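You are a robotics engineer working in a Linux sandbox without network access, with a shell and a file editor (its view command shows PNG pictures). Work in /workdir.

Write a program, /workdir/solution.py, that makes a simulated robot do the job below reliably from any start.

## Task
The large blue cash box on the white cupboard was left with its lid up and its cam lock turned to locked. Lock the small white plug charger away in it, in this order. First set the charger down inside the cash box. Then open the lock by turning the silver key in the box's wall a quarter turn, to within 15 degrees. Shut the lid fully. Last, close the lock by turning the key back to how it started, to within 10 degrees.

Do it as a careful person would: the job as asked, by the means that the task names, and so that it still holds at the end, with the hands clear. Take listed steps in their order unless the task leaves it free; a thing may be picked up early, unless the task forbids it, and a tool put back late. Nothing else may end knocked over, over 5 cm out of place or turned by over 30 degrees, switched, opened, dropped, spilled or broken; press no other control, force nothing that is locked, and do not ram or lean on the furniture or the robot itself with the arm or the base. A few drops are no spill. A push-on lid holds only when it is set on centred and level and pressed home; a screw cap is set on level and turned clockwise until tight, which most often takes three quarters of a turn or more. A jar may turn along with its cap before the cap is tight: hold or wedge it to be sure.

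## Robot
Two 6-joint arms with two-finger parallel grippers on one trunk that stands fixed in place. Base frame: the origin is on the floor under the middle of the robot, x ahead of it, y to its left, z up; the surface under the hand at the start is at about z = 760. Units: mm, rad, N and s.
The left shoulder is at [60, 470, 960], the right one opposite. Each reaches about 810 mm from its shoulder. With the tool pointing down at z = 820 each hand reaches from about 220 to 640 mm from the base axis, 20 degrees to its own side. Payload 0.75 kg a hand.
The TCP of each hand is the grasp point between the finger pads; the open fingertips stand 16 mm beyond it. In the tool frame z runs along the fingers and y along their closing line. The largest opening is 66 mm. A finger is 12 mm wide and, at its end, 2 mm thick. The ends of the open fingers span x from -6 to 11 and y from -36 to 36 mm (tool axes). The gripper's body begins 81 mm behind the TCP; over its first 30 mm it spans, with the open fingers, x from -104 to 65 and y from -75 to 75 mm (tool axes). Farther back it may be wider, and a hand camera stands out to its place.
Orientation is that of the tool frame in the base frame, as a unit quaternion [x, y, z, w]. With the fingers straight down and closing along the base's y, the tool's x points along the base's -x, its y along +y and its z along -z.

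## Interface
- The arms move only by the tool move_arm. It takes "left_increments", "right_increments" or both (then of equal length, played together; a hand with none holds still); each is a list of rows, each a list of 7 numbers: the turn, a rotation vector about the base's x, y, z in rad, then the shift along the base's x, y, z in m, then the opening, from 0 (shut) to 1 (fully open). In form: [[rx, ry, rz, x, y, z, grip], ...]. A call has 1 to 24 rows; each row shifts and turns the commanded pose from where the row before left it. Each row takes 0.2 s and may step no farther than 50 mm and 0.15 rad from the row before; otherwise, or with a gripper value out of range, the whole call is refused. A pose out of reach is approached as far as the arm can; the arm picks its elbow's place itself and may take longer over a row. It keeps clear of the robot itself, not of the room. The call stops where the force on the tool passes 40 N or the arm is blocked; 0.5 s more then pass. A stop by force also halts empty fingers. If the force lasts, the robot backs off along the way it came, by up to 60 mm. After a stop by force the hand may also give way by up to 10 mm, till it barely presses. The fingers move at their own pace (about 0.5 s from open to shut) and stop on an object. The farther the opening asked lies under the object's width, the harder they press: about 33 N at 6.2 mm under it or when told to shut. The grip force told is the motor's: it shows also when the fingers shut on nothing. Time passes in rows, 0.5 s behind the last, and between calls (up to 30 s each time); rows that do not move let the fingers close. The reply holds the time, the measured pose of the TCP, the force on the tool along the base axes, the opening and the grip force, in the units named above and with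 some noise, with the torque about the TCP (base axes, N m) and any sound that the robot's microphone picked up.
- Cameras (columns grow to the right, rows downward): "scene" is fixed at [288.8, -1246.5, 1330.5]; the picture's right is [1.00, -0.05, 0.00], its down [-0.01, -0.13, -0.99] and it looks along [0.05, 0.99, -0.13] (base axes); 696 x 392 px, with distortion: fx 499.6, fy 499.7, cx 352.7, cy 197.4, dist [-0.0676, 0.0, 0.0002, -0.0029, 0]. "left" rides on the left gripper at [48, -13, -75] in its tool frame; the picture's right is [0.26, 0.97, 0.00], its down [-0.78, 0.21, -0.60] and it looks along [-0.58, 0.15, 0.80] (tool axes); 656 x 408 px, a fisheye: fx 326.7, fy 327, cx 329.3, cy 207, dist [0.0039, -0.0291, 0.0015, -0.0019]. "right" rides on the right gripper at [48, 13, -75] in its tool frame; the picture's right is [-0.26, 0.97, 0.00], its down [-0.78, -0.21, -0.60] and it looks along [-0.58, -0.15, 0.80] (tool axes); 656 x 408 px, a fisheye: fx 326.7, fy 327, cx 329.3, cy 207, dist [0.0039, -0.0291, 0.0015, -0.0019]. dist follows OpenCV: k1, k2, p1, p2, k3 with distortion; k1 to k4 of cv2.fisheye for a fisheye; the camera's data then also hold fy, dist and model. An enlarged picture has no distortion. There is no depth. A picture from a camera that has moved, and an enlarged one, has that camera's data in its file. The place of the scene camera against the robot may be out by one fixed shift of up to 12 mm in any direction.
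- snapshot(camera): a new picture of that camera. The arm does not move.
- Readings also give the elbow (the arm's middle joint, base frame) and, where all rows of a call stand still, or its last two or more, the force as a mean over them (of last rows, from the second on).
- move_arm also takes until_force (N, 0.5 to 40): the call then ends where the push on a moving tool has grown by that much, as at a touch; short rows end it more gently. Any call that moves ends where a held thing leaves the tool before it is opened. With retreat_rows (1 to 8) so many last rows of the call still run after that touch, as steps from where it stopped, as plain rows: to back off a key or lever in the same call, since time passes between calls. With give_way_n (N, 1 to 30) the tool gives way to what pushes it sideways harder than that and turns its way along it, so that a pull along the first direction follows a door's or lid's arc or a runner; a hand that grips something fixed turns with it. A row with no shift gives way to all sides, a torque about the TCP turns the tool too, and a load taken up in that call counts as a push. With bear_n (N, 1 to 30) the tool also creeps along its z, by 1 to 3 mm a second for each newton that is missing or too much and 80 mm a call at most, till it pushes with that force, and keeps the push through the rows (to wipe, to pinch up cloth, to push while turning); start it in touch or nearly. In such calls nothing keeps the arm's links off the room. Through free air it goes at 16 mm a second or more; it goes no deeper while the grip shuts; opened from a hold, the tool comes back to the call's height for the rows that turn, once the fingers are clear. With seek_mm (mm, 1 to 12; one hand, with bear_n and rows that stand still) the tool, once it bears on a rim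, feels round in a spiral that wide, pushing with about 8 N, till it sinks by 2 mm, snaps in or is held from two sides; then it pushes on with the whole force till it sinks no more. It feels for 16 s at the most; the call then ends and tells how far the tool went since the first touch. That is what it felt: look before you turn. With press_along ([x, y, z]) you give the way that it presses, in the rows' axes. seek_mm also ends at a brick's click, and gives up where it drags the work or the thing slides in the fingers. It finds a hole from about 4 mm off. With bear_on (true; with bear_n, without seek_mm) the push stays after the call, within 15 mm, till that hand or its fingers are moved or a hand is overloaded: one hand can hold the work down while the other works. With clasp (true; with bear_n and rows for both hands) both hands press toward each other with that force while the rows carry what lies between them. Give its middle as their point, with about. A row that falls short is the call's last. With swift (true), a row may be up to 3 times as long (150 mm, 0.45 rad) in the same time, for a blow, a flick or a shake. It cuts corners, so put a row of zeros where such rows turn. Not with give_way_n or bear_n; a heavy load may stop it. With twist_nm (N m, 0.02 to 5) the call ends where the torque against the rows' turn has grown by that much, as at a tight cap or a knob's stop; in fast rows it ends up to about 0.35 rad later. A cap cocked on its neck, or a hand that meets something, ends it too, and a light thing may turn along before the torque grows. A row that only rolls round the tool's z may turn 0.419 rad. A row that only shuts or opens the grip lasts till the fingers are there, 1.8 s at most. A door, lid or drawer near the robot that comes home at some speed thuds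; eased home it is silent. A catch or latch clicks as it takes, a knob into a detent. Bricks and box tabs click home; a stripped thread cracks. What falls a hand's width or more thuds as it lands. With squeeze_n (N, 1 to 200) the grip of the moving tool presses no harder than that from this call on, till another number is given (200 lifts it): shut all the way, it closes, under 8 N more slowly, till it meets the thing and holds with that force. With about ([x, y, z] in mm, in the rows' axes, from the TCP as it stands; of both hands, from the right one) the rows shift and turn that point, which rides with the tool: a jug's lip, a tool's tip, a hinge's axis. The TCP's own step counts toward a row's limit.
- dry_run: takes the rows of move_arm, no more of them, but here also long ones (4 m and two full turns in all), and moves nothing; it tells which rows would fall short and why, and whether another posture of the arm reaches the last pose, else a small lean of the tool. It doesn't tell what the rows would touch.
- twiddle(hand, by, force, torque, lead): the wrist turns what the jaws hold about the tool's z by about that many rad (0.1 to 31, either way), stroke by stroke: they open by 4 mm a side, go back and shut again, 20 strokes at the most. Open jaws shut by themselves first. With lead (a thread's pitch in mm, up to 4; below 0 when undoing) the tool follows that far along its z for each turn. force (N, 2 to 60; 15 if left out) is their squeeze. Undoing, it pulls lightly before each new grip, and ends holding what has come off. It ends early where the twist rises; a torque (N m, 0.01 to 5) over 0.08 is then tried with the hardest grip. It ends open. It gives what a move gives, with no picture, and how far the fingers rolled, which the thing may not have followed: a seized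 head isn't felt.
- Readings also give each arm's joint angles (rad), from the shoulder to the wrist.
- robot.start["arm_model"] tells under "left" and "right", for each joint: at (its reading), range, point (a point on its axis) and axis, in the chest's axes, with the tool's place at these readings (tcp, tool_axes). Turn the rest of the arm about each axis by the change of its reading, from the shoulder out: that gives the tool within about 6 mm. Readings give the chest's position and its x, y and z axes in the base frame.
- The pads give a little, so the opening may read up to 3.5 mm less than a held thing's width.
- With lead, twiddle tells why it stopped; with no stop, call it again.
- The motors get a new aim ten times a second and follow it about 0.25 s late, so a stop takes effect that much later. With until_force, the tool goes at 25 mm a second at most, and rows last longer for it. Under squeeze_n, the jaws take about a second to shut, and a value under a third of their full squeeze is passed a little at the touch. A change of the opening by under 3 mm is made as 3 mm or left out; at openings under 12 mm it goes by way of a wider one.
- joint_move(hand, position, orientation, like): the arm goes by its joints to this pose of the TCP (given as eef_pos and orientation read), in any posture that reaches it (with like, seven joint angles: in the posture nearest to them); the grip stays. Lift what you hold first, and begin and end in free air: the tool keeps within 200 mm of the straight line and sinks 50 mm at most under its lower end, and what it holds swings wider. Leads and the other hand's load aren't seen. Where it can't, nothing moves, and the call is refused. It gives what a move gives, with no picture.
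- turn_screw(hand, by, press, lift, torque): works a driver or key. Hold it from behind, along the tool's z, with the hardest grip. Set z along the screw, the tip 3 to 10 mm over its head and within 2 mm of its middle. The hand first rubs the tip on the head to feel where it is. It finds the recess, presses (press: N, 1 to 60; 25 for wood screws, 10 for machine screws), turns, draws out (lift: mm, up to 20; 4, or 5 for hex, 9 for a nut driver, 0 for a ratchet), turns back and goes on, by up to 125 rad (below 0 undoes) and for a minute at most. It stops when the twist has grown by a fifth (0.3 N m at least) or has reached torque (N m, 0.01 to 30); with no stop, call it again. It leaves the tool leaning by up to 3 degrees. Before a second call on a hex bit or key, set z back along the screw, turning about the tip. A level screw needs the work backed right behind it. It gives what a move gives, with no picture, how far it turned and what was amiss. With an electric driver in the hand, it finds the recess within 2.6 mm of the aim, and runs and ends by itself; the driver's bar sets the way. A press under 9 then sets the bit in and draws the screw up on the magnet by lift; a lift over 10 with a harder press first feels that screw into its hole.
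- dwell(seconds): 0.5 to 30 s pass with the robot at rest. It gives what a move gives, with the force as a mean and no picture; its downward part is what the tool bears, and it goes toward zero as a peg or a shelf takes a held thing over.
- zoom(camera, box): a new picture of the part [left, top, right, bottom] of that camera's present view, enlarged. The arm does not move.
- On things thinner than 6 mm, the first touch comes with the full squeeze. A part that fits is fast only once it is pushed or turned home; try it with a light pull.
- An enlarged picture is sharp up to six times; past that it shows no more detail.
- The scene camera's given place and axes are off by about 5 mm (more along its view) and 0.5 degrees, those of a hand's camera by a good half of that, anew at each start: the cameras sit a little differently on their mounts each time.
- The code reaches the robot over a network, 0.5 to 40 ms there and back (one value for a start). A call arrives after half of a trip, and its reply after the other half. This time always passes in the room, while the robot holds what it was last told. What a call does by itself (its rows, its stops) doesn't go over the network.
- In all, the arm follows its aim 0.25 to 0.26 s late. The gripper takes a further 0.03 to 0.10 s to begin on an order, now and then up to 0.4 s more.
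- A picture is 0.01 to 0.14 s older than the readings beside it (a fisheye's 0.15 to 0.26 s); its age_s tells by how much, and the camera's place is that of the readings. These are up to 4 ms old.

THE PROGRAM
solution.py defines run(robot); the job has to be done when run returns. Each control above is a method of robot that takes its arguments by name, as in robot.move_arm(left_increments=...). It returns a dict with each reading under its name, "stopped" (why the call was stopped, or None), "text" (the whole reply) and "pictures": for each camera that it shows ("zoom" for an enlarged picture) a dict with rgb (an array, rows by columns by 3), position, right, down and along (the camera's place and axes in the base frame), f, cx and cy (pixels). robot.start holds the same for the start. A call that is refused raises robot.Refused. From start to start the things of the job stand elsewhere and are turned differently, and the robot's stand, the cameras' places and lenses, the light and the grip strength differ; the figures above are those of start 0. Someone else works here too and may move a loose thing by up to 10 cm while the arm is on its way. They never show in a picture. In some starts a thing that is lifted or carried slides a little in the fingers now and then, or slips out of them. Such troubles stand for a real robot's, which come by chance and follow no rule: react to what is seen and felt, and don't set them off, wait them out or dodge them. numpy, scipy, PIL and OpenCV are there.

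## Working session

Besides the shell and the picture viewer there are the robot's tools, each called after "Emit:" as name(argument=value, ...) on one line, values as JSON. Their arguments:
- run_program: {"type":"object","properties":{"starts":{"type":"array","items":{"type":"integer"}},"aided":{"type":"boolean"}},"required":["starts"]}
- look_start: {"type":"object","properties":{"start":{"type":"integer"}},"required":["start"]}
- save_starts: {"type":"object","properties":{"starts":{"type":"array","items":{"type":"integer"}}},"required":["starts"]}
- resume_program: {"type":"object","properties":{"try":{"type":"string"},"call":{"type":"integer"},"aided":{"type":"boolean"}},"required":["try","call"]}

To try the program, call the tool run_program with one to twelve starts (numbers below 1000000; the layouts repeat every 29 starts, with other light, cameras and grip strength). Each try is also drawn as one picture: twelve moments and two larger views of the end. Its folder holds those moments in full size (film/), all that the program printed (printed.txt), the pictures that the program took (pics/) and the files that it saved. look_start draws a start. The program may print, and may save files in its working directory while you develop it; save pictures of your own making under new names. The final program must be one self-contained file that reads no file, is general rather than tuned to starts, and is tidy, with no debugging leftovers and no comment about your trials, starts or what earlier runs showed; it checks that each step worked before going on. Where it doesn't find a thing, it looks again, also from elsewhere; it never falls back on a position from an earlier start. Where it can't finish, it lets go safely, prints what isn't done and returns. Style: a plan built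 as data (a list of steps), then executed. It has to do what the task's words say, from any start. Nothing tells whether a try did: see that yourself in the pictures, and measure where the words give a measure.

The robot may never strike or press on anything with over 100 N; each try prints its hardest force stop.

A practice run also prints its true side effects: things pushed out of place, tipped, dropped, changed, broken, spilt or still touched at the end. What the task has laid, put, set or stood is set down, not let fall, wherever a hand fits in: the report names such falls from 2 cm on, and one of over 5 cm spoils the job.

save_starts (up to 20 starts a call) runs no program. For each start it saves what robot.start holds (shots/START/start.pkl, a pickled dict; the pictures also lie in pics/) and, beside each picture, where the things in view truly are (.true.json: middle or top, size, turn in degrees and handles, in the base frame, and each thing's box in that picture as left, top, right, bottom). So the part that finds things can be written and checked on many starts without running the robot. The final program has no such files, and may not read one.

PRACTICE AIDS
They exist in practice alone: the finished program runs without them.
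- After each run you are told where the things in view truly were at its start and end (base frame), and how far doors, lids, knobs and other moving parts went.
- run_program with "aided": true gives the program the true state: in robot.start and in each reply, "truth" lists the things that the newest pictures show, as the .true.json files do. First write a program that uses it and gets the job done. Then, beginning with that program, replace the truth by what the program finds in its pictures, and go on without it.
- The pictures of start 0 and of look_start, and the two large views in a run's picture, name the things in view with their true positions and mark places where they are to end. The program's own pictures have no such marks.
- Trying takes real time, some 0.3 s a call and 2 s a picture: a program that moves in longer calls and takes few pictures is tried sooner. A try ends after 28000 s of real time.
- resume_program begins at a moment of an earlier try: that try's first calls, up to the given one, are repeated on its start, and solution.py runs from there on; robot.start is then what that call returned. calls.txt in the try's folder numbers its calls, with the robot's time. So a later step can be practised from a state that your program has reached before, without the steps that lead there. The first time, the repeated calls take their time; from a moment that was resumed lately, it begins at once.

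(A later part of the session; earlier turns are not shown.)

```bash
cd /workdir && ls && ls src dev && wc -l src/* && cat dev/build.sh && cat src/00_head.py src/10_geometry.py src/20_view.py
```

```text
dev
pics
runs
shots
solution.py
src
src_old1
start0
dev:
build.sh
ch.pkl
common.py
grip.png
gripview.py
hook.py
kin0.py
lib0.py
meas.pkl
mounts.pkl
ov0.png
ov1.png
ov2.png
ov3.png
ov4.png
overview.py
p.png
p1.png
plan0.py
plotj.py
sheet.py
show.py
showch.py
t_blue.py
t_box1.py
t_bundle.py
t_cal.py
t_ch0.py
t_ch1.py
t_ch2.py
t_ch3.py
t_ch4.py
t_ch5.py
t_ch6.py
t_ch7.py
t_err.py
t_fit.py
t_fit2.py
t_key0.py
t_key1.py
t_key2.py
t_meas.py
t_plan.py
t_plan2.py
t_plan3.py
t_plan4.py
t_plan5.py
t_plan6.py
t_plan7.py
t_play.py
t_replay.py
t_replay2.py
t_scene.py
t_tip0.py
t_tip1.py
t_tip2.py
t_tr.py
tips.py
x1.py
x2.py
x3.py

src:
00_head.py
10_geometry.py
20_view.py
30_box.py
33_key.py
35_charger.py
40_arm.py
50_sight.py
60_room.py
70_strokes.py
80_job.py
85_steps.py
   50 src/00_head.py
  107 src/10_geometry.py
  121 src/20_view.py
   81 src/30_box.py
   29 src/33_key.py
   72 src/35_charger.py
  182 src/40_arm.py
   95 src/50_sight.py
  129 src/60_room.py
  133 src/70_strokes.py
   95 src/80_job.py
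  345 src/85_steps.py
 1439 total
#!/bin/bash
cd /workdir; cat src/*.py > solution.py
if [ -n "$1" ]; then cat dev/hook.py dev/$1.py >> solution.py; fi
python3 -c "import ast;ast.parse(open('solution.py').read())"; wc -l solution.py
"""Lock the plug charger away in the cash box.

The box is found by fitting its outline to the blue area of a picture, the charger by matching
its edges. The arms truly stand some degrees from where they are read, so each hand picture also
tells where that hand is, and every contact is approached by looking and correcting.
Units are mm, rad and N.
"""
import contextlib
import functools
import itertools
from collections import namedtuple
from typing import NamedTuple

import cv2
import numpy as np
from scipy.ndimage import map_coordinates
from scipy.spatial.transform import Rotation

DEG = np.pi / 180
X, Y, Z = np.eye(3)
RANDOM = np.random.default_rng(0)

CUPBOARD_HEIGHT = 900.0  # roughly; the pictures tell it better

# The box's frame: origin under its middle, x from the key to the hinge, z up.
BOX_BODY = ([-90, -125, 0], [90, 125, 70])
BOX_FLOOR = 3.0
BOX_ROUNDING = 1.5
HINGE = np.array([91.0, 0, 72])
LID_PLATE = ([-186, -126.4, -1], [-1.3, 126.4, 6.6])  # of the shut lid, from the hinge
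LID_UP, LID_BACK, LID_STOP = 85 * DEG, 101 * DEG, 105 * DEG  # as left; tipped back; at its stop
LID_LEANING, LID_SHUT = 93 * DEG, 2.5 * DEG  # past these it counts as safely open, and as shut
KEY_SEAT = np.array([-90.0, 0, 50])  # where the key's axis leaves the wall
KEY_BOSS = (9.0, 3.0)  # radius and height
KEY_BOW = ([-33, -1.5, -12], [-9, 1.5, 12])  # of the locked key, from its seat
KEY_LOCKED, KEY_OPEN = 0.0, 90 * DEG

# The charger's frame: origin in the middle of its body, x towards the prongs.
CHARGER_SIZE = np.array([44.0, 35.5, 23])
CHARGER_BULK = ([-22.5, -18, -12], [40, 18, 12])  # with the prongs
CHARGER_SPHERES = np.array([[x, y, 0, radius] for x, side, radius in ((-11, 6, 13), (11, 6, 13), (33, 9.5, 7))
                            for y in (-side, side)])
CHARGER_ROUNDING = 4.5
PRONGS = np.array([[[27, side, 0], [39, side, 0]] for side in (-9.5, 9.5)])
PRONG_RADIUS = 1.6


class Failure(Exception):
    """A step cannot be done."""


# ---------------------------------------------------------------- geometry

def unit(v):
    v = np.asarray(v, float)
    return v / np.linalg.norm(v, axis=-1, keepdims=True)


def turn(axis, angle):
    """Rotation matrices about the x, y or z axis (0, 1, 2), for any array of angles."""
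    angle = np.asarray(angle, float)
    j, k = (axis + 1) % 3, (axis + 2) % 3
    m = np.zeros(angle.shape + (3, 3))
    m[..., axis, axis] = 1
    m[..., j, j] = m[..., k, k] = np.cos(angle)
    m[..., k, j], m[..., j, k] = np.sin(angle), -np.sin(angle)
    return m


def rotation(vector):
    return Rotation.from_rotvec(vector).as_matrix()


def transposed(m):
    return np.swapaxes(m, -1, -2)


def tool_axes(z, y):
    """Tool orientations with the fingers along z that close as nearly along y as they can."""
    z, y = np.broadcast_arrays(unit(z), y)
    x = unit(np.cross(y, z))
    return np.stack([x, np.cross(z, x), z], -1)


def heading(azimuth, dip):
    """Directions at an azimuth that point below the level by dip."""
    azimuth, dip = np.broadcast_arrays(azimuth, dip)
    return np.stack([np.cos(azimuth) * np.cos(dip), np.sin(azimuth) * np.cos(dip), -np.sin(dip)], -1)


def grid(*axes):
    """All combinations of the values of the axes, one flat array for each axis."""
    return [a.ravel() for a in np.meshgrid(*axes, indexing="ij")]


def disc(radius, spacing):
    """Level points that fill a circle about the origin."""
    points = np.column_stack(grid(*[np.arange(-radius, radius + 1.0, spacing)] * 2, [0]))
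    return points[np.linalg.norm(points, axis=1) <= radius]


def corners(block, rounding=0.0):
    """The eight corners of a block (low, high), drawn in by the radius of its edges."""
    low, high = np.add(block[0], rounding), np.subtract(block[1], rounding)
    return np.array(list(itertools.product(*zip(low, high))))


BLOCK_EDGES = np.array([(a, a | bit) for bit in (1, 2, 4) for a in range(8) if not a & bit])


def block_distance(points, block):
    """Signed distance of points from a block (low, high)."""
    d = np.maximum(np.subtract(block[0], points), np.subtract(points, block[1]))
    return np.linalg.norm(np.maximum(d, 0), axis=-1) + np.minimum(d.max(-1), 0)


def outline_edges(vertices, eye):
    """Those edges of a convex block that bound it as seen from eye, all running the same way round."""
    v = vertices - eye
    side = unit(np.cross(v[BLOCK_EDGES[:, 0]], v[BLOCK_EDGES[:, 1]])) @ v.T
    return np.vstack([BLOCK_EDGES[side.max(1) < 1e-6], BLOCK_EDGES[side.min(1) > -1e-6, ::-1]])


def edge_planes(a, b, rounding):
    """Outward normals of the planes through the eye (the origin) that graze rounded edges a-b."""
    along = unit(b - a)
    foot = a - along * (a * along).sum(-1, keepdims=True)
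    return unit(unit(np.cross(a, b)) - rounding * foot / (foot * foot).sum(-1, keepdims=True))


class Place:
    """Where an upright thing stands: x, y, z and its turn about the vertical."""

    def __init__(self, values):
        self.values = np.array(values, float)
        self.origin, self.yaw = self.values[:3], self.values[3]
        self.axes = turn(2, self.yaw)

    def world(self, points):
        return np.asarray(points, float) @ self.axes.T + self.origin

    def local(self, points):
        return (points - self.origin) @ self.axes


def best(score, centre, spans, count, rounds):
    """The values that score highest on grids that get finer round by round, and their score.

    score takes rows of values and the share of the first grid's spacing that the present one has.
    """
    steps = np.column_stack(grid(*[np.linspace(-span, span, count if span else 1) for span in spans]))
    for fineness in (2.5 / (count - 1)) ** np.arange(rounds):
        values = centre + fineness * steps
        scores = score(values, fineness)
        centre = values[scores.argmax()]
    return centre, scores.max()


# ---------------------------------------------------------------- pictures

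Eye = namedtuple("Eye", "position axes")  # a camera's place; axes: right, down, along as columns


class View:
    """A picture and its lens. Directions are in the camera's own axes."""

    def __init__(self, picture):
        self.rgb = cv2.GaussianBlur(np.float32(picture["rgb"]), (0, 0), 0.8)
        self.size = np.array(self.rgb.shape[1::-1])
        self.eye = Eye(np.array(picture["position"], float),
                       unit([picture[name] for name in ("right", "down", "along")]).T)
        self.focal = np.array([picture["f"], picture.get("fy", picture["f"])], float)
        self.centre = np.array([picture["cx"], picture["cy"]], float)
        self.fisheye = picture.get("model") == "fisheye"
        self.dist = np.array(picture.get("dist", np.zeros(5)), float)
        self.matched = False  # whether the box was found in it
        self.clear = np.zeros(self.rgb.shape[:2], bool)  # where the room is to be seen
        self.clear[4:-4, 4:-4] = True
        if self.fisheye:
            v, u = np.indices(self.clear.shape)
            self.clear &= np.hypot(u - self.centre[0], v - self.centre[1]) < 0.97 * self.focal[0]

    def hide(self, centres, radii):
        """Marks what lies behind spheres as not to be seen."""
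        mask = np.uint8(self.clear)
        around = np.linspace(0, 2 * np.pi, 12, endpoint=False)[:, None]
        for centre, radius in zip(centres, radii):
            if centre[2] > 0:
                across = unit(np.cross(centre, Y))
                ring = np.cos(around) * across + np.sin(around) * unit(np.cross(centre, across))
                cv2.fillConvexPoly(mask, np.int32(self.pixels(centre + radius * ring)), 0)
        self.clear = mask > 0

    def pixels(self, directions):
        x, y, z = np.moveaxis(np.asarray(directions, float), -1, 0)
        if self.fisheye:
            r = np.hypot(x, y) + 1e-9
            angle = np.minimum(np.arctan2(r, z), 1.5)
            scale = angle * np.polyval([*self.dist[::-1], 1], angle ** 2) / r
            return np.stack([x * scale, y * scale], -1) * self.focal + self.centre
        k1, k2, p1, p2, k3 = self.dist
        x, y = x / np.maximum(z, 1e-3), y / np.maximum(z, 1e-3)
        r2 = np.minimum(x * x + y * y, 1.5)
        scale = np.polyval([k3, k2, k1, 1], r2)
        bent = [x * scale + 2 * p1 * x * y + p2 * (r2 + 2 * x * x),
                y * scale + 2 * p2 * x * y + p1 * (r2 + 2 * y * y)]
        return np.stack(bent, -1) * self.focal + self.centre

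    def rays(self, pixels):
        matrix = np.array([[self.focal[0], 0, self.centre[0]], [0, self.focal[1], self.centre[1]], Z])
        undo = cv2.fisheye.undistortPoints if self.fisheye else cv2.undistortPoints
        flat = undo(np.array(pixels, float).reshape(-1, 1, 2), matrix, self.dist).reshape(-1, 2)
        return unit(np.column_stack([flat, np.ones(len(flat))]))

    def project(self, points, eye=None):
        eye = eye or self.eye
        return self.pixels((points - eye.position) @ eye.axes)

    def on_level(self, pixel, height, eye):
        """The point at that height which a pixel shows."""
        ray = eye.axes @ self.rays(pixel)[0]
        return eye.position + ray * (height - eye.position[2]) / ray[2]

    def shows(self, pixels):
        return sample(self.clear, pixels, order=0)

    def probes(self):
        """Rays through a coarse net of the pixels that show the room, and the blue patch of each (or 0)."""
        v, u = 4 * np.array(np.nonzero(self.clear[::4, ::4]))
        return self.rays(np.column_stack([u, v])), cv2.connectedComponents(np.uint8(self.blue))[1][v, u]

    def blue(self):
        """Mask of the box's paint."""
        r, g, b = np.moveaxis(self.rgb, -1, 0)
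        blueness = (b - 0.75 * g - 0.25 * r) / (r + g + b + 25)
        return blueness > max(np.median(blueness[blueness < 0.08]), -0.025) + 0.058

    def blue_patches(self):
        """The middle pixels of the larger blue patches, the largest first."""
        _, _, sizes, middles = cv2.connectedComponentsWithStats(np.uint8(self.blue))
        areas = sizes[:, cv2.CC_STAT_AREA]
        return [middles[i] for i in np.argsort(-areas) if i and areas[i] > 300]


def sample(image, pixels, order=1):
    """Values of an image at any array of pixels (column, row); zero outside."""
    if image.ndim == 3:
        return np.stack([sample(image[..., c], pixels, order) for c in range(image.shape[2])], -1)
    return map_coordinates(image, [pixels[..., 1], pixels[..., 0]], order=order)


def colour_steps(view, pixels, normals, offsets):
    """Size of the change of colour across a line, at offsets (pixels) along each normal."""
    spots = pixels[:, None] + offsets[:, None] * normals[:, None]
    return np.linalg.norm(sample(view.rgb, spots + 0.7 * normals[:, None])
                          - sample(view.rgb, spots - 0.7 * normals[:, None]), axis=-1)


def blue_border(view):
    """Rays to the border of the blue area, and for each the direction that leads out of it."""
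    mask = cv2.morphologyEx(np.uint8(view.blue), cv2.MORPH_OPEN, np.ones((3, 3), np.uint8))
    mask = cv2.morphologyEx(mask, cv2.MORPH_CLOSE, cv2.getStructuringElement(cv2.MORPH_ELLIPSE, (13, 13)))
    contours = [c[::2, 0] for c in cv2.findContours(mask, cv2.RETR_LIST, cv2.CHAIN_APPROX_NONE)[0]
                if len(c) > 30]
    pixels = np.vstack(contours + [np.zeros((1, 2))]).astype(float)
    pixels = pixels[view.shows(pixels)]
    if len(pixels) < 20:
        return np.zeros((0, 3)), np.zeros((0, 3))
    slope = np.dstack(np.gradient(cv2.GaussianBlur(np.float32(mask), (0, 0), 1.5))[::-1])
    normals = unit(-sample(slope, pixels) + 1e-9)
    offsets = np.arange(-1.5, 3.6, 0.25)
    pixels += normals * offsets[colour_steps(view, pixels, normals, offsets).argmax(1), None]
    rays = view.rays(pixels)
    along = view.rays(pixels + normals[:, ::-1] * [-1, 1]) - rays
    return rays, unit(np.cross(along, rays))
```

```bash
cd /workdir && cat src/30_box.py src/33_key.py src/35_charger.py
```

```text
# ---------------------------------------------------------------- the box in a picture

BoxFit = namedtuple("BoxFit", "values covariance support agreement")


def box_blocks(lid):
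    """Corners of the body and of the lid at that angle, in the box's frame."""
    return corners(BOX_BODY, BOX_ROUNDING), corners(LID_PLATE, BOX_ROUNDING) @ turn(1, lid).T + HINGE


def seen_from(eye, box):
    """The eye in the frame of a box."""
    return Eye(box.local(eye.position), box.axes.T @ eye.axes)


def block_cover(rays, eye, block):
    """Which of the rays meet a block; it and the eye are in the box's frame."""
    a, b = (block - eye.position)[outline_edges(block, eye.position).T]
    return (rays @ (edge_planes(a, b, BOX_ROUNDING) @ eye.axes).T < 0).all(1)


def box_outline(eye, lid):
    """The edges, by the numbers of their corners, that bound body and lid and do not lie within the other."""
    blocks, outline = box_blocks(lid), []
    for number, block in enumerate(blocks):
        edges = outline_edges(block, eye.position)
        a, b = ((block - eye.position) @ eye.axes)[edges.T]
        beside = [a + share * (b - a) + 5 * edge_planes(a, b, BOX_ROUNDING) for share in (0.2, 0.8)]
        within = np.all([block_cover(points, eye, blocks[1 - number]) for points in beside], 0)
        outline.append(edges[~within] + 8 * number)
    return np.vstack(outline)


def box_agreement(view, eye, lid, stride=1):
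    """Overlap, from 0 to 1, of the box as it would look with the blue patches that it touches.

    Glare turns the paint pale, so what is missing in the blue counts less than what is too much.
    """
    rays, patches = (values[::stride] for values in view.probes)
    cover = np.any([block_cover(rays, eye, block) for block in box_blocks(lid)], 0)
    blue = np.isin(patches, patches[cover & (patches > 0)])
    return (cover & blue).sum() / max(blue.sum() + 0.25 * (cover & ~blue).sum(), 1)


def fit_box(view, model, prior, covariance, guess):
    """Fits the box's outline to the blue border.

    model(values) gives the eye in the box's frame and the lid's angle; prior and covariance are
    what is known of the values. Support is the number of border points that lie on the outline.
    """
    rays, outward = blue_border(view)
    if not len(rays):
        return BoxFit(prior, covariance, 0, 0.0)
    focal, stiffness = view.focal[0], np.linalg.inv(covariance)
    nudges = np.diag(np.sqrt(np.diag(covariance))) * 1e-4
    values = np.array(guess, float)

    def edges_at(v, edges):
        eye, lid = model(v)
        return ((np.vstack(box_blocks(lid)) - eye.position) @ eye.axes)[edges.T]

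    for width in [*np.geomspace(40, 1.5, 12), 1.5, 1.5]:
        edges = box_outline(*model(values))
        a, b = edges_at(values, edges)
        planes = edge_planes(a, b, BOX_ROUNDING)
        beyond = np.maximum(rays @ unit(np.cross(a, planes)).T, rays @ unit(np.cross(planes, b)).T)
        miss = focal * np.hypot(rays @ planes.T, np.maximum(beyond, 0))
        miss[outward @ planes.T < 0.85] = np.inf
        edge = miss.argmin(1)
        weight = np.maximum(1 - (miss.min(1) / (2 * width)) ** 2, 0) ** 2
        weight /= (width / 1.5) ** 2 * (1 + np.bincount(edge, weight, len(edges))[edge] / 15)
        offset = focal * (rays * planes[edge]).sum(1)
        slopes = np.column_stack([
            (focal * (rays * edge_planes(*edges_at(values + n, edges), BOX_ROUNDING)[edge]).sum(1) - offset)
            / n.sum() for n in nudges])
        information = 2 * slopes.T * weight @ slopes + stiffness
        values -= np.linalg.solve(information, 2 * slopes.T * weight @ offset + stiffness @ (values - prior))
    support = int((miss.min(1) < 2).sum())
    return BoxFit(values, np.linalg.inv(information), support, box_agreement(view, *model(values)))


# ---------------------------------------------------------------- the key in a picture

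Key = namedtuple("Key", "angle shift score")


def key_probes():
    """Pairs of points on the key's silver and just beside it, round the bow's outer edge and round the boss."""
    (x, _, _), (_, thickness, width) = KEY_BOW
    radius, height = KEY_BOSS
    sides = [[[x, 0, z], [x, side * (thickness + 0.7), z]]
             for z in np.linspace(1.5 - width, width - 1.5, 12) for side in (-1, 1)]
    ends = [[[x, 0, end * (width - 1.5)], [x, 0, end * (width + 2)]] for end in (-1, 1)]
    boss = [[[-height, 0, radius - 1.5], [-height / 2, 0, radius + 2]] @ turn(0, angle)
            for angle in np.arange(18, 360, 36) * DEG]
    return np.array(sides + ends + boss)


def match_key(view):
    """The key's angle, and its shift along the wall from where the view's eye puts it."""
    silver, probes = np.log(view.rgb + 10) @ [0.5, 0.5, -0.8], key_probes()

    def contrast(values, _):
        points = probes @ transposed(turn(0, values[:, None, 0])) + KEY_SEAT + (values * [0, 1, 1])[:, None, None]
        levels = sample(silver, view.project(points))
        return np.tanh(2 * (levels[..., 0] - levels[..., 1])).mean(1)

    values, score = best(contrast, [45 * DEG, 0, 0], [60 * DEG, 8, 8], 19, 3)
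    return Key(values[0], values * [0, 1, 1], score)


# ---------------------------------------------------------------- the charger in a picture

Charger = namedtuple("Charger", "centre axes score")
RESTS = (np.eye(3), turn(0, np.pi / 2), turn(1, -np.pi / 2))  # flat, on its side, prongs up
WAYS = np.exp(2j * np.pi * np.arange(24) / 24)  # directions in a picture, as complex numbers


def edge_maps(view, zoom):
    """How plainly a shrunk picture gets brighter in each of the directions, from -1 to 1 at each pixel.

    The first set of maps tells that for a few pixels about, the second for the very pixel.
    """
    grey, clear = (cv2.resize(np.float32(image), None, fx=zoom, fy=zoom, interpolation=cv2.INTER_AREA)
                   for image in (view.rgb.mean(2), view.clear))
    down, right = np.gradient(np.log(grey + 20))
    size = np.hypot(down, right) + 1e-9
    strength = size / (cv2.dilate(size, np.ones((3, 3))) + 0.006)
    maps = [np.float32(np.where(clear > 0.9, strength * ((right * way.real + down * way.imag) / size) ** 5, 0.1))
            for way in WAYS]
    return (np.array([cv2.blur(cv2.dilate(m, np.ones((5, 5))), (3, 3)) for m in maps]),
            np.array([cv2.GaussianBlur(m, (0, 0), 0.5) for m in maps]))


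def charger_evidence(view, zoom, maps, centres, axes):
    """How well a bright body and dark prongs lie on the edges, for rows of poses; the worst lines count most."""
    core = corners((-CHARGER_SIZE / 2, CHARGER_SIZE / 2), CHARGER_ROUNDING)
    points = centres[:, None] + np.vstack([core, *PRONGS]) @ transposed(axes)
    pixels = ((view.project(points) + 0.5) * zoom - 0.5) @ [1, 1j]
    starts, ends = pixels[:, np.vstack([BLOCK_EDGES, [8, 9], [8, 9], [10, 11], [10, 11]]).T].swapaxes(0, 1)
    sides = ((pixels[:, None, :8] - starts[:, :12, None]) * (ends - starts)[:, :12, None].conj()).imag
    bright_side = np.hstack([(sides.min(-1) > -3) * 1 - (sides.max(-1) < 3), np.tile([-1, 1], (len(centres), 2))])
    brighter = 1j * bright_side * np.exp(1j * np.angle(ends - starts))
    scale = zoom * view.focal[0] / np.linalg.norm(centres - view.eye.position, axis=1, keepdims=True)
    offsets = brighter * scale * np.repeat([-CHARGER_ROUNDING, PRONG_RADIUS], [12, 4])
    spots = (starts + offsets)[..., None] + np.linspace(0.1, 0.9, 5) * (ends - starts)[..., None]
    rows, columns = (np.clip(np.rint(c).astype(int), 0, n - 1) for c, n in zip((spots.imag, spots.real), maps[0].shape))
    lines = maps[np.rint(np.angle(brighter) / np.angle(WAYS[1])).astype(int)[..., None], rows, columns].mean(-1)
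    return -np.log(np.average(np.exp(-4 * lines), 1, np.abs(bright_side * (ends - starts)) + 1e-9)) / 4


def match_charger(view, spots, rest):
    """The best fit of the charger, resting in that way near one of the spots (rows of x, y, level)."""
    height = np.abs(rest[2]) @ CHARGER_SIZE / 2
    pixels = view.project(spots + height * Z)
    colours = sample(cv2.blur(view.rgb, (7, 7)), pixels)
    spots = spots[view.shows(pixels) & (colours.min(1) > 40) & (colours.min(1) > 0.65 * colours.max(1))]
    if not len(spots):
        return Charger(None, None, -1)
    zoom = min(1, 1.4 * np.median(np.linalg.norm(spots - view.eye.position, axis=1)) / view.focal[0])
    coarse, fine = edge_maps(view, zoom)

    def evidence(maps, values):
        return charger_evidence(view, zoom, maps, values[:, :3] + height * Z, turn(2, values[:, 3]) @ rest)

    index, yaws = grid(np.arange(len(spots)), np.arange(0, 360, 15) * DEG)
    guesses, fits = np.column_stack([spots[index], yaws]), []
    scores = np.concatenate([evidence(coarse, part) for part in np.array_split(guesses, 1 + len(guesses) // 5000)])
    for _ in range(15):
        guess = guesses[scores.argmax()]
        scores[(np.abs(guesses - guess) < [11, 11, 1, 0.6]).all(1)] = -1
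        fits.append(best(lambda values, _: evidence(fine, values), guess, [5, 5, 0, 0.2], 7, 2))
    values, score = max(fits, key=lambda fit: fit[1])
    return Charger(values[:3] + height * Z, turn(2, values[3]) @ rest, score)


def bareness(view, spots):
    """The share of the cupboard's top about each spot that is seen to have nothing on it."""
    slope = np.hypot(*np.gradient(cv2.GaussianBlur(np.log(view.rgb.mean(2) + 20), (0, 0), 1)))
    plain = view.clear & ~view.blue & (slope < 0.025)
    return sample(plain, view.project(spots[:, None] + disc(45, 3)), order=0).mean(1)
```

```bash
cd /workdir && cat src/40_arm.py src/50_sight.py src/60_room.py
```

```text
# ---------------------------------------------------------------- the arms

UPPER_ARM, FOREARM, HAND = np.array([60.0, 0, 300]), 300.0, 199.9
FLANGE = np.array([[0, 0, 1.0], [0, 1, 0], [-1, 0, 0]])  # the tool's axes in those of the last joint
JOINT_LIMITS = np.array([[-3.04, -1.8, 0.28, -3.04, 0.1, -3.04], [3.04, 1.22, 3.09, 3.04, 2.19, 3.04]])
LINK_SPHERES = 16
OPEN = 66.0
TIP = 16.4  # how far the fingers reach beyond the TCP
LEFT_CAMERA = Eye(np.array([48.1, -12.7, -74.85]),
                  unit([[0.256, 0.9667, 0], [-0.7755, 0.2055, -0.597], [-0.5772, 0.1527, 0.8022]]).T)
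FINGER_OUTLINE = np.array([[12, 11.7, -4.6], [8.6, 0, TIP], [-1.8, 0, TIP], [-9.3, 2, -4.6]])
FINGER_SECTIONS = np.array([  # z; from and to in x; from and to in y, counted from the pad
    [-70, -20, 22, 6, 26], [-50, -27, 29, 4, 26], [-35, -22, 22, 3, 23], [-12, -13, 15, 1, 15],
    [0, -8, 12, 0.5, 9.5], [TIP, -2, 9, 0, 1.5]])

Posture = namedtuple("Posture", "tcp axes elbow wrist")


def finger_spheres():
    """Spheres (x, y, z, radius) that fill one finger, with its pad at y = 0."""
    spheres, z = [], TIP - 1.5
    while z > -70:
        x0, x1, y0, y1 = (np.interp(z, FINGER_SECTIONS[:, 0], c) for c in FINGER_SECTIONS.T[1:])
        radius = max(1.5, (y1 - y0) / 2)
        spheres += [[x, (y0 + y1) / 2, z, radius] for x in np.linspace(x0 + radius, x1 - radius, 3)]
        z -= 1.5 * radius
    return np.array(spheres)


FINGER = finger_spheres()
GRIPPER_BODY = np.array(
    [[x, y, -93, 12.5] for x in (-9, 10) for y in np.linspace(-63, 63, 7)]
    + [[x, y, z, 1] for x in (-19, 21) for y in (-74, 74) for z in (-82, -105)]
    + [[-5, 0, -118, 29], [0, 0, -150, 30], [0, 0, -185, 32], [-85, 0, -118, 27], [-50, 0, -120, 17],
       [54, -13, -77, 15], [33, -13, -84, 10]])


def fingers(gap):
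    one = FINGER + [0, gap / 2, 0, 0]
    return np.vstack([one, one * [1, -1, 1, 1]])


class Stopped(Failure):
    """A move was cut short."""


class Arm:
    """One arm. Joints and poses are the true ones: the readings plus the errors known so far."""

    def __init__(self, robot, name):
        self.robot, self.name = robot, name
        self.side = 1 if name == "left" else -1
        self.signs = np.array([-1, 1, 1, -1, 1, -1]) if name == "left" else np.ones(6)
        self.shoulder = np.array([60.0, 470 * self.side, 960])
        mirror = np.array([1, self.side, 1])
        self.camera = Eye(LEFT_CAMERA.position * mirror, LEFT_CAMERA.axes * mirror[:, None] * [self.side, 1, 1])
        self.body = GRIPPER_BODY * [*mirror, 1]
        self.load = np.zeros((0, 4))  # spheres of what the hand holds
        self.errors = np.zeros(6)
        self.note(robot.start)
        self.home, self.aim, self.slack, self.opening = self.read, self.read, np.zeros(6), OPEN
        self.camera_score = 0.15
        self.lens = View(robot.start["pictures"][name])  # tells what the camera sees past the open fingers
        self.calibrate_camera(self.lens)
        self.mask(self.lens)

    def note(self, reply):
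        self.read = np.array(reply[self.name + "_joint angles"])[[0, 1, 3, 4, 5, 6]] * self.signs
        self.gap = reply[self.name + "_finger_gap"]

    @property
    def joints(self):
        return self.read + self.errors

    def posture(self, joints=None):
        q = np.moveaxis(self.joints if joints is None else np.asarray(joints), -1, 0)
        upper = turn(2, q[0]) @ turn(1, q[1])
        fore = upper @ turn(1, q[2] - np.pi / 2)
        hand = fore @ turn(0, q[3]) @ turn(1, q[4]) @ turn(0, q[5])
        elbow = self.shoulder + upper @ UPPER_ARM
        wrist = elbow + FOREARM * fore[..., 0]
        return Posture(wrist + HAND * hand[..., 0], hand @ FLANGE, elbow, wrist)

    def solve(self, tcp, axes):
        """Joints for poses of the tool; nan where one is out of reach."""
        x, y, z = np.moveaxis(tcp - HAND * axes[..., 2] - self.shoulder, -1, 0)
        span, upper = np.sqrt(x * x + y * y + z * z), np.linalg.norm(UPPER_ARM)
        crook = np.arctan2(UPPER_ARM[0], UPPER_ARM[2])
        with np.errstate(invalid="ignore"):
            rise = np.arccos((upper ** 2 + span ** 2 - FOREARM ** 2) / (2 * upper * span))
            elbow = np.arccos((span ** 2 - upper ** 2 - FOREARM ** 2) / (2 * upper * FOREARM)) + crook
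        waist, shoulder = np.arctan2(y, x), np.arccos(z / span) - rise - crook
        m = transposed(turn(2, waist) @ turn(1, shoulder + elbow - np.pi / 2)) @ axes @ FLANGE.T
        return np.stack([waist, shoulder, elbow, np.arctan2(m[..., 1, 0], -m[..., 2, 0]),
                         np.arccos(np.clip(m[..., 0, 0], -1, 1)), np.arctan2(m[..., 0, 1], m[..., 0, 2])], -1)

    def leeway(self, joints):
        """How far joints are from their limits; negative where they are out of reach."""
        read = joints - self.errors
        return np.nan_to_num(np.minimum(read - JOINT_LIMITS[0], JOINT_LIMITS[1] - read), nan=-1)

    def eye(self, joints):
        tcp, axes = self.posture(joints)[:2]
        return Eye(tcp + axes @ self.camera.position, axes @ self.camera.axes)

    def hand(self, gap):
        """Spheres of the fingers at that opening and of what they hold."""
        return np.vstack([fingers(gap), self.load])

    def mask(self, view):
        """Hides the fingers and what they hold in a view of this hand's camera."""
        hand = self.hand(self.gap)
        view.hide((hand[:, :3] - self.camera.position) @ self.camera.axes, 1.25 * hand[:, 3] + 1.5)

    def spheres(self, joints, hand):
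        """Centres (for each row of joints) and radii of the hand's spheres and of those of gripper and arm."""
        tcp, axes, elbow, wrist = self.posture(np.atleast_2d(joints))
        hand = np.vstack([hand, self.body])
        share = np.linspace(0, 1, LINK_SPHERES // 2)[:, None]
        centres = np.concatenate([tcp[:, None] + hand[:, :3] @ transposed(axes),
                                  elbow[:, None] + share * (wrist - elbow)[:, None],
                                  elbow[:, None] + 0.4 * share * (self.shoulder - elbow)[:, None]], 1)
        return centres, np.r_[hand[:, 3], np.full(LINK_SPHERES, 32)]

    def calibrate_camera(self, view):
        """Finds where the camera sits from the dark outline of the open fingertips, if this view shows it best."""
        share = np.linspace(0.12, 0.88, 7)[:, None, None]
        along = np.diff(FINGER_OUTLINE, axis=0)
        points = (FINGER_OUTLINE[:-1] + share * along).reshape(-1, 3) + Y * OPEN / 2
        ahead = points + 0.1 * np.tile(unit(along), (len(share), 1))
        points, ahead = np.vstack([points, ahead * [1, -1, 1]]), np.vstack([ahead, points * [1, -1, 1]])
        outward = unit(view.project(ahead, self.camera) - view.project(points, self.camera))[:, ::-1] * [-1, 1]
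        directions, grey = (points - self.camera.position) @ self.camera.axes, view.rgb.mean(2)

        def contrast(shifts, fineness):
            pixels, reach = view.pixels(directions - shifts[:, None]), max(0.8, 3 * fineness) * outward
            return np.tanh((sample(grey, pixels + reach) - sample(grey, pixels - reach)) / 40).mean(1)

        shift, score = best(contrast, np.zeros(3), [7, 7, 12], 11, 3)
        if score > self.camera_score + 0.05:
            self.camera = Eye(self.camera.position + self.camera.axes @ shift, self.camera.axes)
            self.camera_score = score

    def play(self, joints):
        """Half of the way by which each joint's aim has to turn back before the joint follows."""
        reach = np.linalg.norm((self.posture(joints).wrist - self.shoulder)[:2])
        return np.array([0.003, 0.008 + 2e-5 * reach, 0.005, 0.003, 0.003, 0.003])

    def follow(self, path, speed=150.0, opening=None, rest=1, **limits):
        """Moves through rows of joints at a speed in mm/s and then stands for some rows."""
        self.opening = self.opening if opening is None else opening
        here, aims = self.joints, [self.aim]
        for there in np.reshape(path, (-1, 6)):
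            slack = np.where(np.abs(there - here) > 0.002, np.sign(there - here), self.slack)
            take_up = (slack - self.slack) * self.play(here)
            if np.abs(take_up).max() > 0.012:
                aims.append(aims[-1] + take_up)
                take_up = 0
            line = aims[-1] + np.linspace(0, 1, 21)[:, None] * (there - here + take_up)
            steps = 20 * np.linalg.norm(self.increments(line).reshape(-1, 2, 3), axis=2).max(0)
            count = np.ceil(max(steps[1] * 1000, steps[0] * 300, np.abs(there - here).max() * 250, 1) / (0.2 * speed))
            aims += list(np.linspace(line[0], line[-1], int(count) + 1)[1:])
            here, self.slack = there, slack
        aims += aims[-1:] * rest
        rows = np.column_stack([self.increments(np.array(aims)), np.full(len(aims) - 1, self.opening / OPEN)])
        for first in range(0, len(rows), 24):
            reply = self.robot.move_arm(**{self.name + "_increments": rows[first:first + 24].tolist()}, **limits)
            self.note(reply)
            if reply["stopped"]:
                self.aim, self.slack = self.read, np.zeros(6)
                raise Stopped(f"the {self.name} arm was stopped ({reply['stopped']})")
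        self.aim = aims[-1]

    def increments(self, aims):
        tcp, axes = self.posture(aims)[:2]
        turns = Rotation.from_matrix(axes[1:] @ transposed(axes[:-1])).as_rotvec()
        return np.hstack([turns, np.diff(tcp, axis=0) / 1000])

    def grip(self, opening, **limits):
        self.follow([], opening=opening, rest=3, **limits)


# ---------------------------------------------------------------- what the cameras tell

class Sight:
    """The joint estimate of the box, its lid and the arms' joint errors. Each hand picture refines it."""

    BOX, LID = slice(0, 4), slice(4, 5)
    JOINTS = {"left": slice(5, 11), "right": slice(11, 17)}
    SPREAD = np.r_[20, 20, 10, 0.1, 0.04, [0.02, 0.012, 0.012, 0.045, 0.03, 0.04] * 2]  # of a rough estimate

    def __init__(self, robot, arms):
        self.robot, self.arms = robot, arms
        self.values = np.r_[0, 0, CUPBOARD_HEIGHT, 0, LID_UP, np.zeros(12)]
        self.covariance = np.diag(self.SPREAD ** 2)
        self.doubt(self.BOX, [200, 200, 15, 2])
        self.postures = {arm: arm.read for arm in arms}  # at the last pictures

    @property
    def box(self):
        return Place(self.values[self.BOX])

    @property
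    def lid(self):
        return self.values[self.LID][0]

    def doubt(self, part, spread):
        """Allows for a change of a part of the values by about that much."""
        index = np.arange(len(self.values))[part]
        self.covariance[index, index] += np.square(spread)

    def blue_places(self):
        """Rough places of the larger blue patches in the scene camera's picture, the largest first."""
        view = View(self.robot.snapshot(camera="scene")["pictures"]["scene"])
        return [view.on_level(pixel, self.box.origin[2] + 70, view.eye) for pixel in view.blue_patches()]

    def eye(self, arm, values):
        return seen_from(arm.eye(arm.read + values[self.JOINTS[arm.name]]), Place(values[self.BOX]))

    def view(self, arm):
        """A new picture of an arm's camera, with its eye in the box's frame."""
        view = View(self.robot.snapshot(camera=arm.name)["pictures"][arm.name])
        if arm.gap > OPEN - 1:
            arm.calibrate_camera(view)
        arm.mask(view)
        view.eye = self.eye(arm, self.values)
        moved, self.postures[arm] = np.abs(arm.read - self.postures[arm]).max(), arm.read
        self.doubt(self.JOINTS[arm.name], 0.003 + DRIFT * min(moved, 1.5))
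        return view

    def match(self, arm, view, covariance, guesses, least):
        """Fits the box in a view from each guess of the values, and adopts the best fit that agrees enough."""
        fits = []
        for guess in guesses:
            fit = fit_box(view, lambda v: (self.eye(arm, v), v[self.LID][0]), self.values, covariance, guess)
            change = fit.values - self.values
            if fit.support > 70 and fit.agreement > least and change @ np.linalg.solve(covariance, change) < 30:
                fits.append(fit)
                if fit.agreement > 0.97:
                    break
        if fits:
            self.values, self.covariance = max(fits, key=lambda f: f.agreement)[:2]
            for each in self.arms:
                each.errors = self.values[self.JOINTS[each.name]]
            view.eye, view.matched = self.eye(arm, self.values), True

    def look(self, arm):
        """Takes a picture and refines the estimate; the more a fit departs from that, the better it has to be."""
        view = self.view(arm)
        for slack, least in ((0, 0.88), (0.25, 0.95), (0.8, 0.96), (0, 0.8)):
            covariance = self.covariance + np.diag((slack * self.SPREAD) ** 2)
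            if not view.matched:
                guesses = [self.values, *RANDOM.multivariate_normal(self.values, covariance, 4)]
                self.match(arm, view, covariance, guesses, least)
        return view

    def search(self, arm, lids, least):
        """Takes a picture and looks for the box about its largest blue patch, turned any way, with any of the lids."""
        view, guesses, eye, height = self.view(arm), [], arm.eye(arm.joints), self.box.origin[2]
        for pixel, yaw, lid in itertools.product(view.blue_patches()[:1], np.arange(-180, 180, 15) * DEG, lids):
            def overlap(spots, _):
                eyes = (seen_from(eye, Place([*spot, height, yaw])) for spot in spots)
                return np.array([box_agreement(view, each, lid, 6) for each in eyes])

            spot, score = best(overlap, view.on_level(pixel, height + 70, eye)[:2], [100, 100], 5, 3)
            guesses.append((score, *spot, height, yaw, lid))
        guesses = [np.r_[guess[1:], self.values[5:]] for guess in sorted(guesses, reverse=True)[:12]]
        self.match(arm, view, self.covariance, guesses, least)
        return view

    def search_anew(self, arm):
        """Looks for a box that has been moved, or whose lid has."""
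        self.doubt(self.BOX, [60, 60, 0, 0.3])
        self.doubt(self.LID, 1)
        return self.search(arm, [0, LID_STOP / 2, LID_STOP], 0.95)


# ---------------------------------------------------------------- keeping clear

BOX_HOLLOW = ([-87, -122, -1000], [87, 122, 1000])
BOX_MARKS = np.vstack([corners(BOX_BODY), np.mean(corners(BOX_BODY)[BLOCK_EDGES], 1)])
LOCK = ([-123, -13, 37], [-70, 13, 68])  # all that the key and its cam can fill
KEEPER = ([-184, -12, -22], [-158, 12, 0])  # under the shut lid, from the hinge
SIDE_LIMIT = 640.0  # the arms stay this near the robot's middle, as the room beyond is not looked at


class Poses(namedtuple("Poses", "tcp axes")):
    """Tool poses in the box's frame."""

    def at(self, index):
        return Poses(self.tcp[index], self.axes[index])


class Strokes(NamedTuple):
    """Many ways to do one thing."""
    poses: Poses  # a row for each stroke, of poses to be passed in turn
    costs: np.ndarray
    hand: np.ndarray  # spheres of the fingers and their load
    least: float  # the clearance needed
    roomy: float  # the clearance wished for
    near: dict = {}  # the things that the fingers are meant to come nearer to, and by how much
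    watch: float = 0  # the cost of not seeing the box from the first pose
    lids: np.ndarray = None  # the lid's angle at each pose, where it moves


Stroke = namedtuple("Stroke", "cost arm poses index")


def share_seen(arm, poses, points):
    """The share of points that the hand's camera would see from each pose."""
    eyes = poses.tcp + poses.axes @ arm.camera.position
    return arm.lens.shows(arm.lens.pixels((points - eyes[:, None]) @ poses.axes @ arm.camera.axes)).mean(1)


class Room:
    """Knows what stands in the way, chooses among strokes and finds routes."""

    def __init__(self, sight):
        self.sight = sight
        self.charger = None  # where it lies, if that is known

    def joints(self, arm, poses):
        box = self.sight.box
        return arm.solve(box.world(poses.tcp), box.axes @ poses.axes)

    def pose(self, arm):
        box, (tcp, axes) = self.sight.box, arm.posture()[:2]
        return Poses(box.local(tcp), box.axes.T @ axes)

    def clearance(self, arm, joints, hand, near=(), lid=None):
        """The least distance of the arm from all things, for rows of joints."""
        centres, radii = arm.spheres(joints, hand)
        points = self.sight.box.local(centres)
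        on_lid = (points - HINGE) @ turn(1, self.sight.lid if lid is None else lid)
        distances = {
            "top": points[..., 2],
            "box": np.maximum(block_distance(points, BOX_BODY), -block_distance(points, BOX_HOLLOW)),
            "lock": block_distance(points, LOCK),
            "lid": block_distance(on_lid, LID_PLATE),
            "keeper": block_distance(on_lid, KEEPER),
            "side": SIDE_LIMIT - np.abs(centres[..., 1])}
        if self.charger is not None:
            distances["charger"] = block_distance((points - self.charger.centre) @ self.charger.axes, CHARGER_BULK)
        for name in distances.keys() & near:
            distances[name][:, :len(hand)] += near[name]
        from_shoulder = np.linalg.norm(centres[:, :-LINK_SPHERES] - arm.shoulder, axis=-1).min(1) - 130
        return np.minimum((np.min(list(distances.values()), 0) - radii).min(1), from_shoulder)

    def strain(self, arm, strokes):
        """Each stroke's cost with that of coming near the joints' limits; infinite where they are passed."""
        joints = self.joints(arm, strokes.poses)
        leeway = arm.leeway(joints).min(1)
        possible = (leeway > 0.04).all(1) & (np.abs(np.diff(joints, axis=1)) < 0.7).all((1, 2))
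        costs = strokes.costs + 2 * np.exp(-leeway / 0.12).sum(1) + 0.03 * np.abs(joints[:, 0] - arm.joints).sum(1)
        if strokes.watch:
            costs += strokes.watch * (1 - share_seen(arm, strokes.poses.at(np.s_[:, 0]), BOX_MARKS))
        return np.where(possible, costs, np.inf)

    def cramp(self, arm, strokes, some):
        """The cost of passing close to things, for some of the strokes; infinite where it is too close."""
        joints = self.joints(arm, strokes.poses.at(some))
        lids = None if strokes.lids is None else np.broadcast_to(strokes.lids, strokes.poses.tcp.shape[:2])[some].ravel()
        room = self.clearance(arm, joints.reshape(-1, 6), strokes.hand, strokes.near, lids).reshape(joints.shape[:2])
        return np.where(room > strokes.least, 2 * np.maximum(1 - room / strokes.roomy, 0) ** 2, np.inf).max(1)

    def choose(self, arm, strokes):
        """The best of the strokes for an arm; its cost is infinite if none can be made."""
        costs, chosen = self.strain(arm, strokes), Stroke(np.inf, arm, None, None)
        for some in np.array_split(np.argsort(costs), 1 + len(costs) // 40):
            some = some[costs[some] < chosen.cost]
            if not len(some):
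                break
            cost, index = min(zip(costs[some] + self.cramp(arm, strokes, some), some))
            if cost < chosen.cost:
                chosen = Stroke(cost, arm, strokes.poses.at(index), index)
        return chosen

    def route(self, arm, goal, gap):
        """Rows of joints that lead clear of everything to the goal, by the shortest way found.

        A load stays over the straight way, so that it cannot fall beside the cupboard.
        """
        here, hand = arm.joints, arm.hand(gap)
        ends = self.clearance(arm, [here, goal], hand)

        def free(way, margin):
            joints = np.vstack([np.linspace(a, b, 4 + int(np.abs(b - a).max() / 0.05)) for a, b in zip(way, way[1:])])
            tcp = arm.posture(joints).tcp
            stray = np.linalg.norm(tcp[:, None, :2] - np.linspace(tcp[0, :2], tcp[-1, :2], 20), axis=2).min(1).max()
            needed = np.min(ends - 3 + 0.2 * np.linalg.norm(tcp[:, None] - tcp[[0, -1]], axis=2), 1)
            return ((stray < 2500 / margin or not len(arm.load))
                    and (self.clearance(arm, joints, hand) > np.minimum(needed, margin)).all())

        for margin, (count, spread) in itertools.product((32, 20), ((0, 0), (1, 0.15), (2, 0.2), (2, 0.4))):
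            tries = 400 if count else 1
            shares = np.sort(RANDOM.random((tries, count, 1)), axis=1)
            detours = RANDOM.normal([0, -1, -0.5, 0, 0, 0], [1, 1, 1, 2, 1, 2], (tries, count, 6))
            ways = [np.vstack([here, vias, goal]) for vias in here + shares * (goal - here) + spread * detours
                    if (arm.leeway(vias) > 0.05).all() and (self.clearance(arm, vias, hand) > margin).all()]
            ways.sort(key=lambda way: np.linalg.norm(np.diff(way, axis=0) * [1, 1, 1, 0.4, 0.4, 0.2], axis=1).sum())
            for way in ways[:100]:
                if free(way, margin):
                    return way[1:]
        raise Failure(f"no clear way was found for the {arm.name} arm")
```

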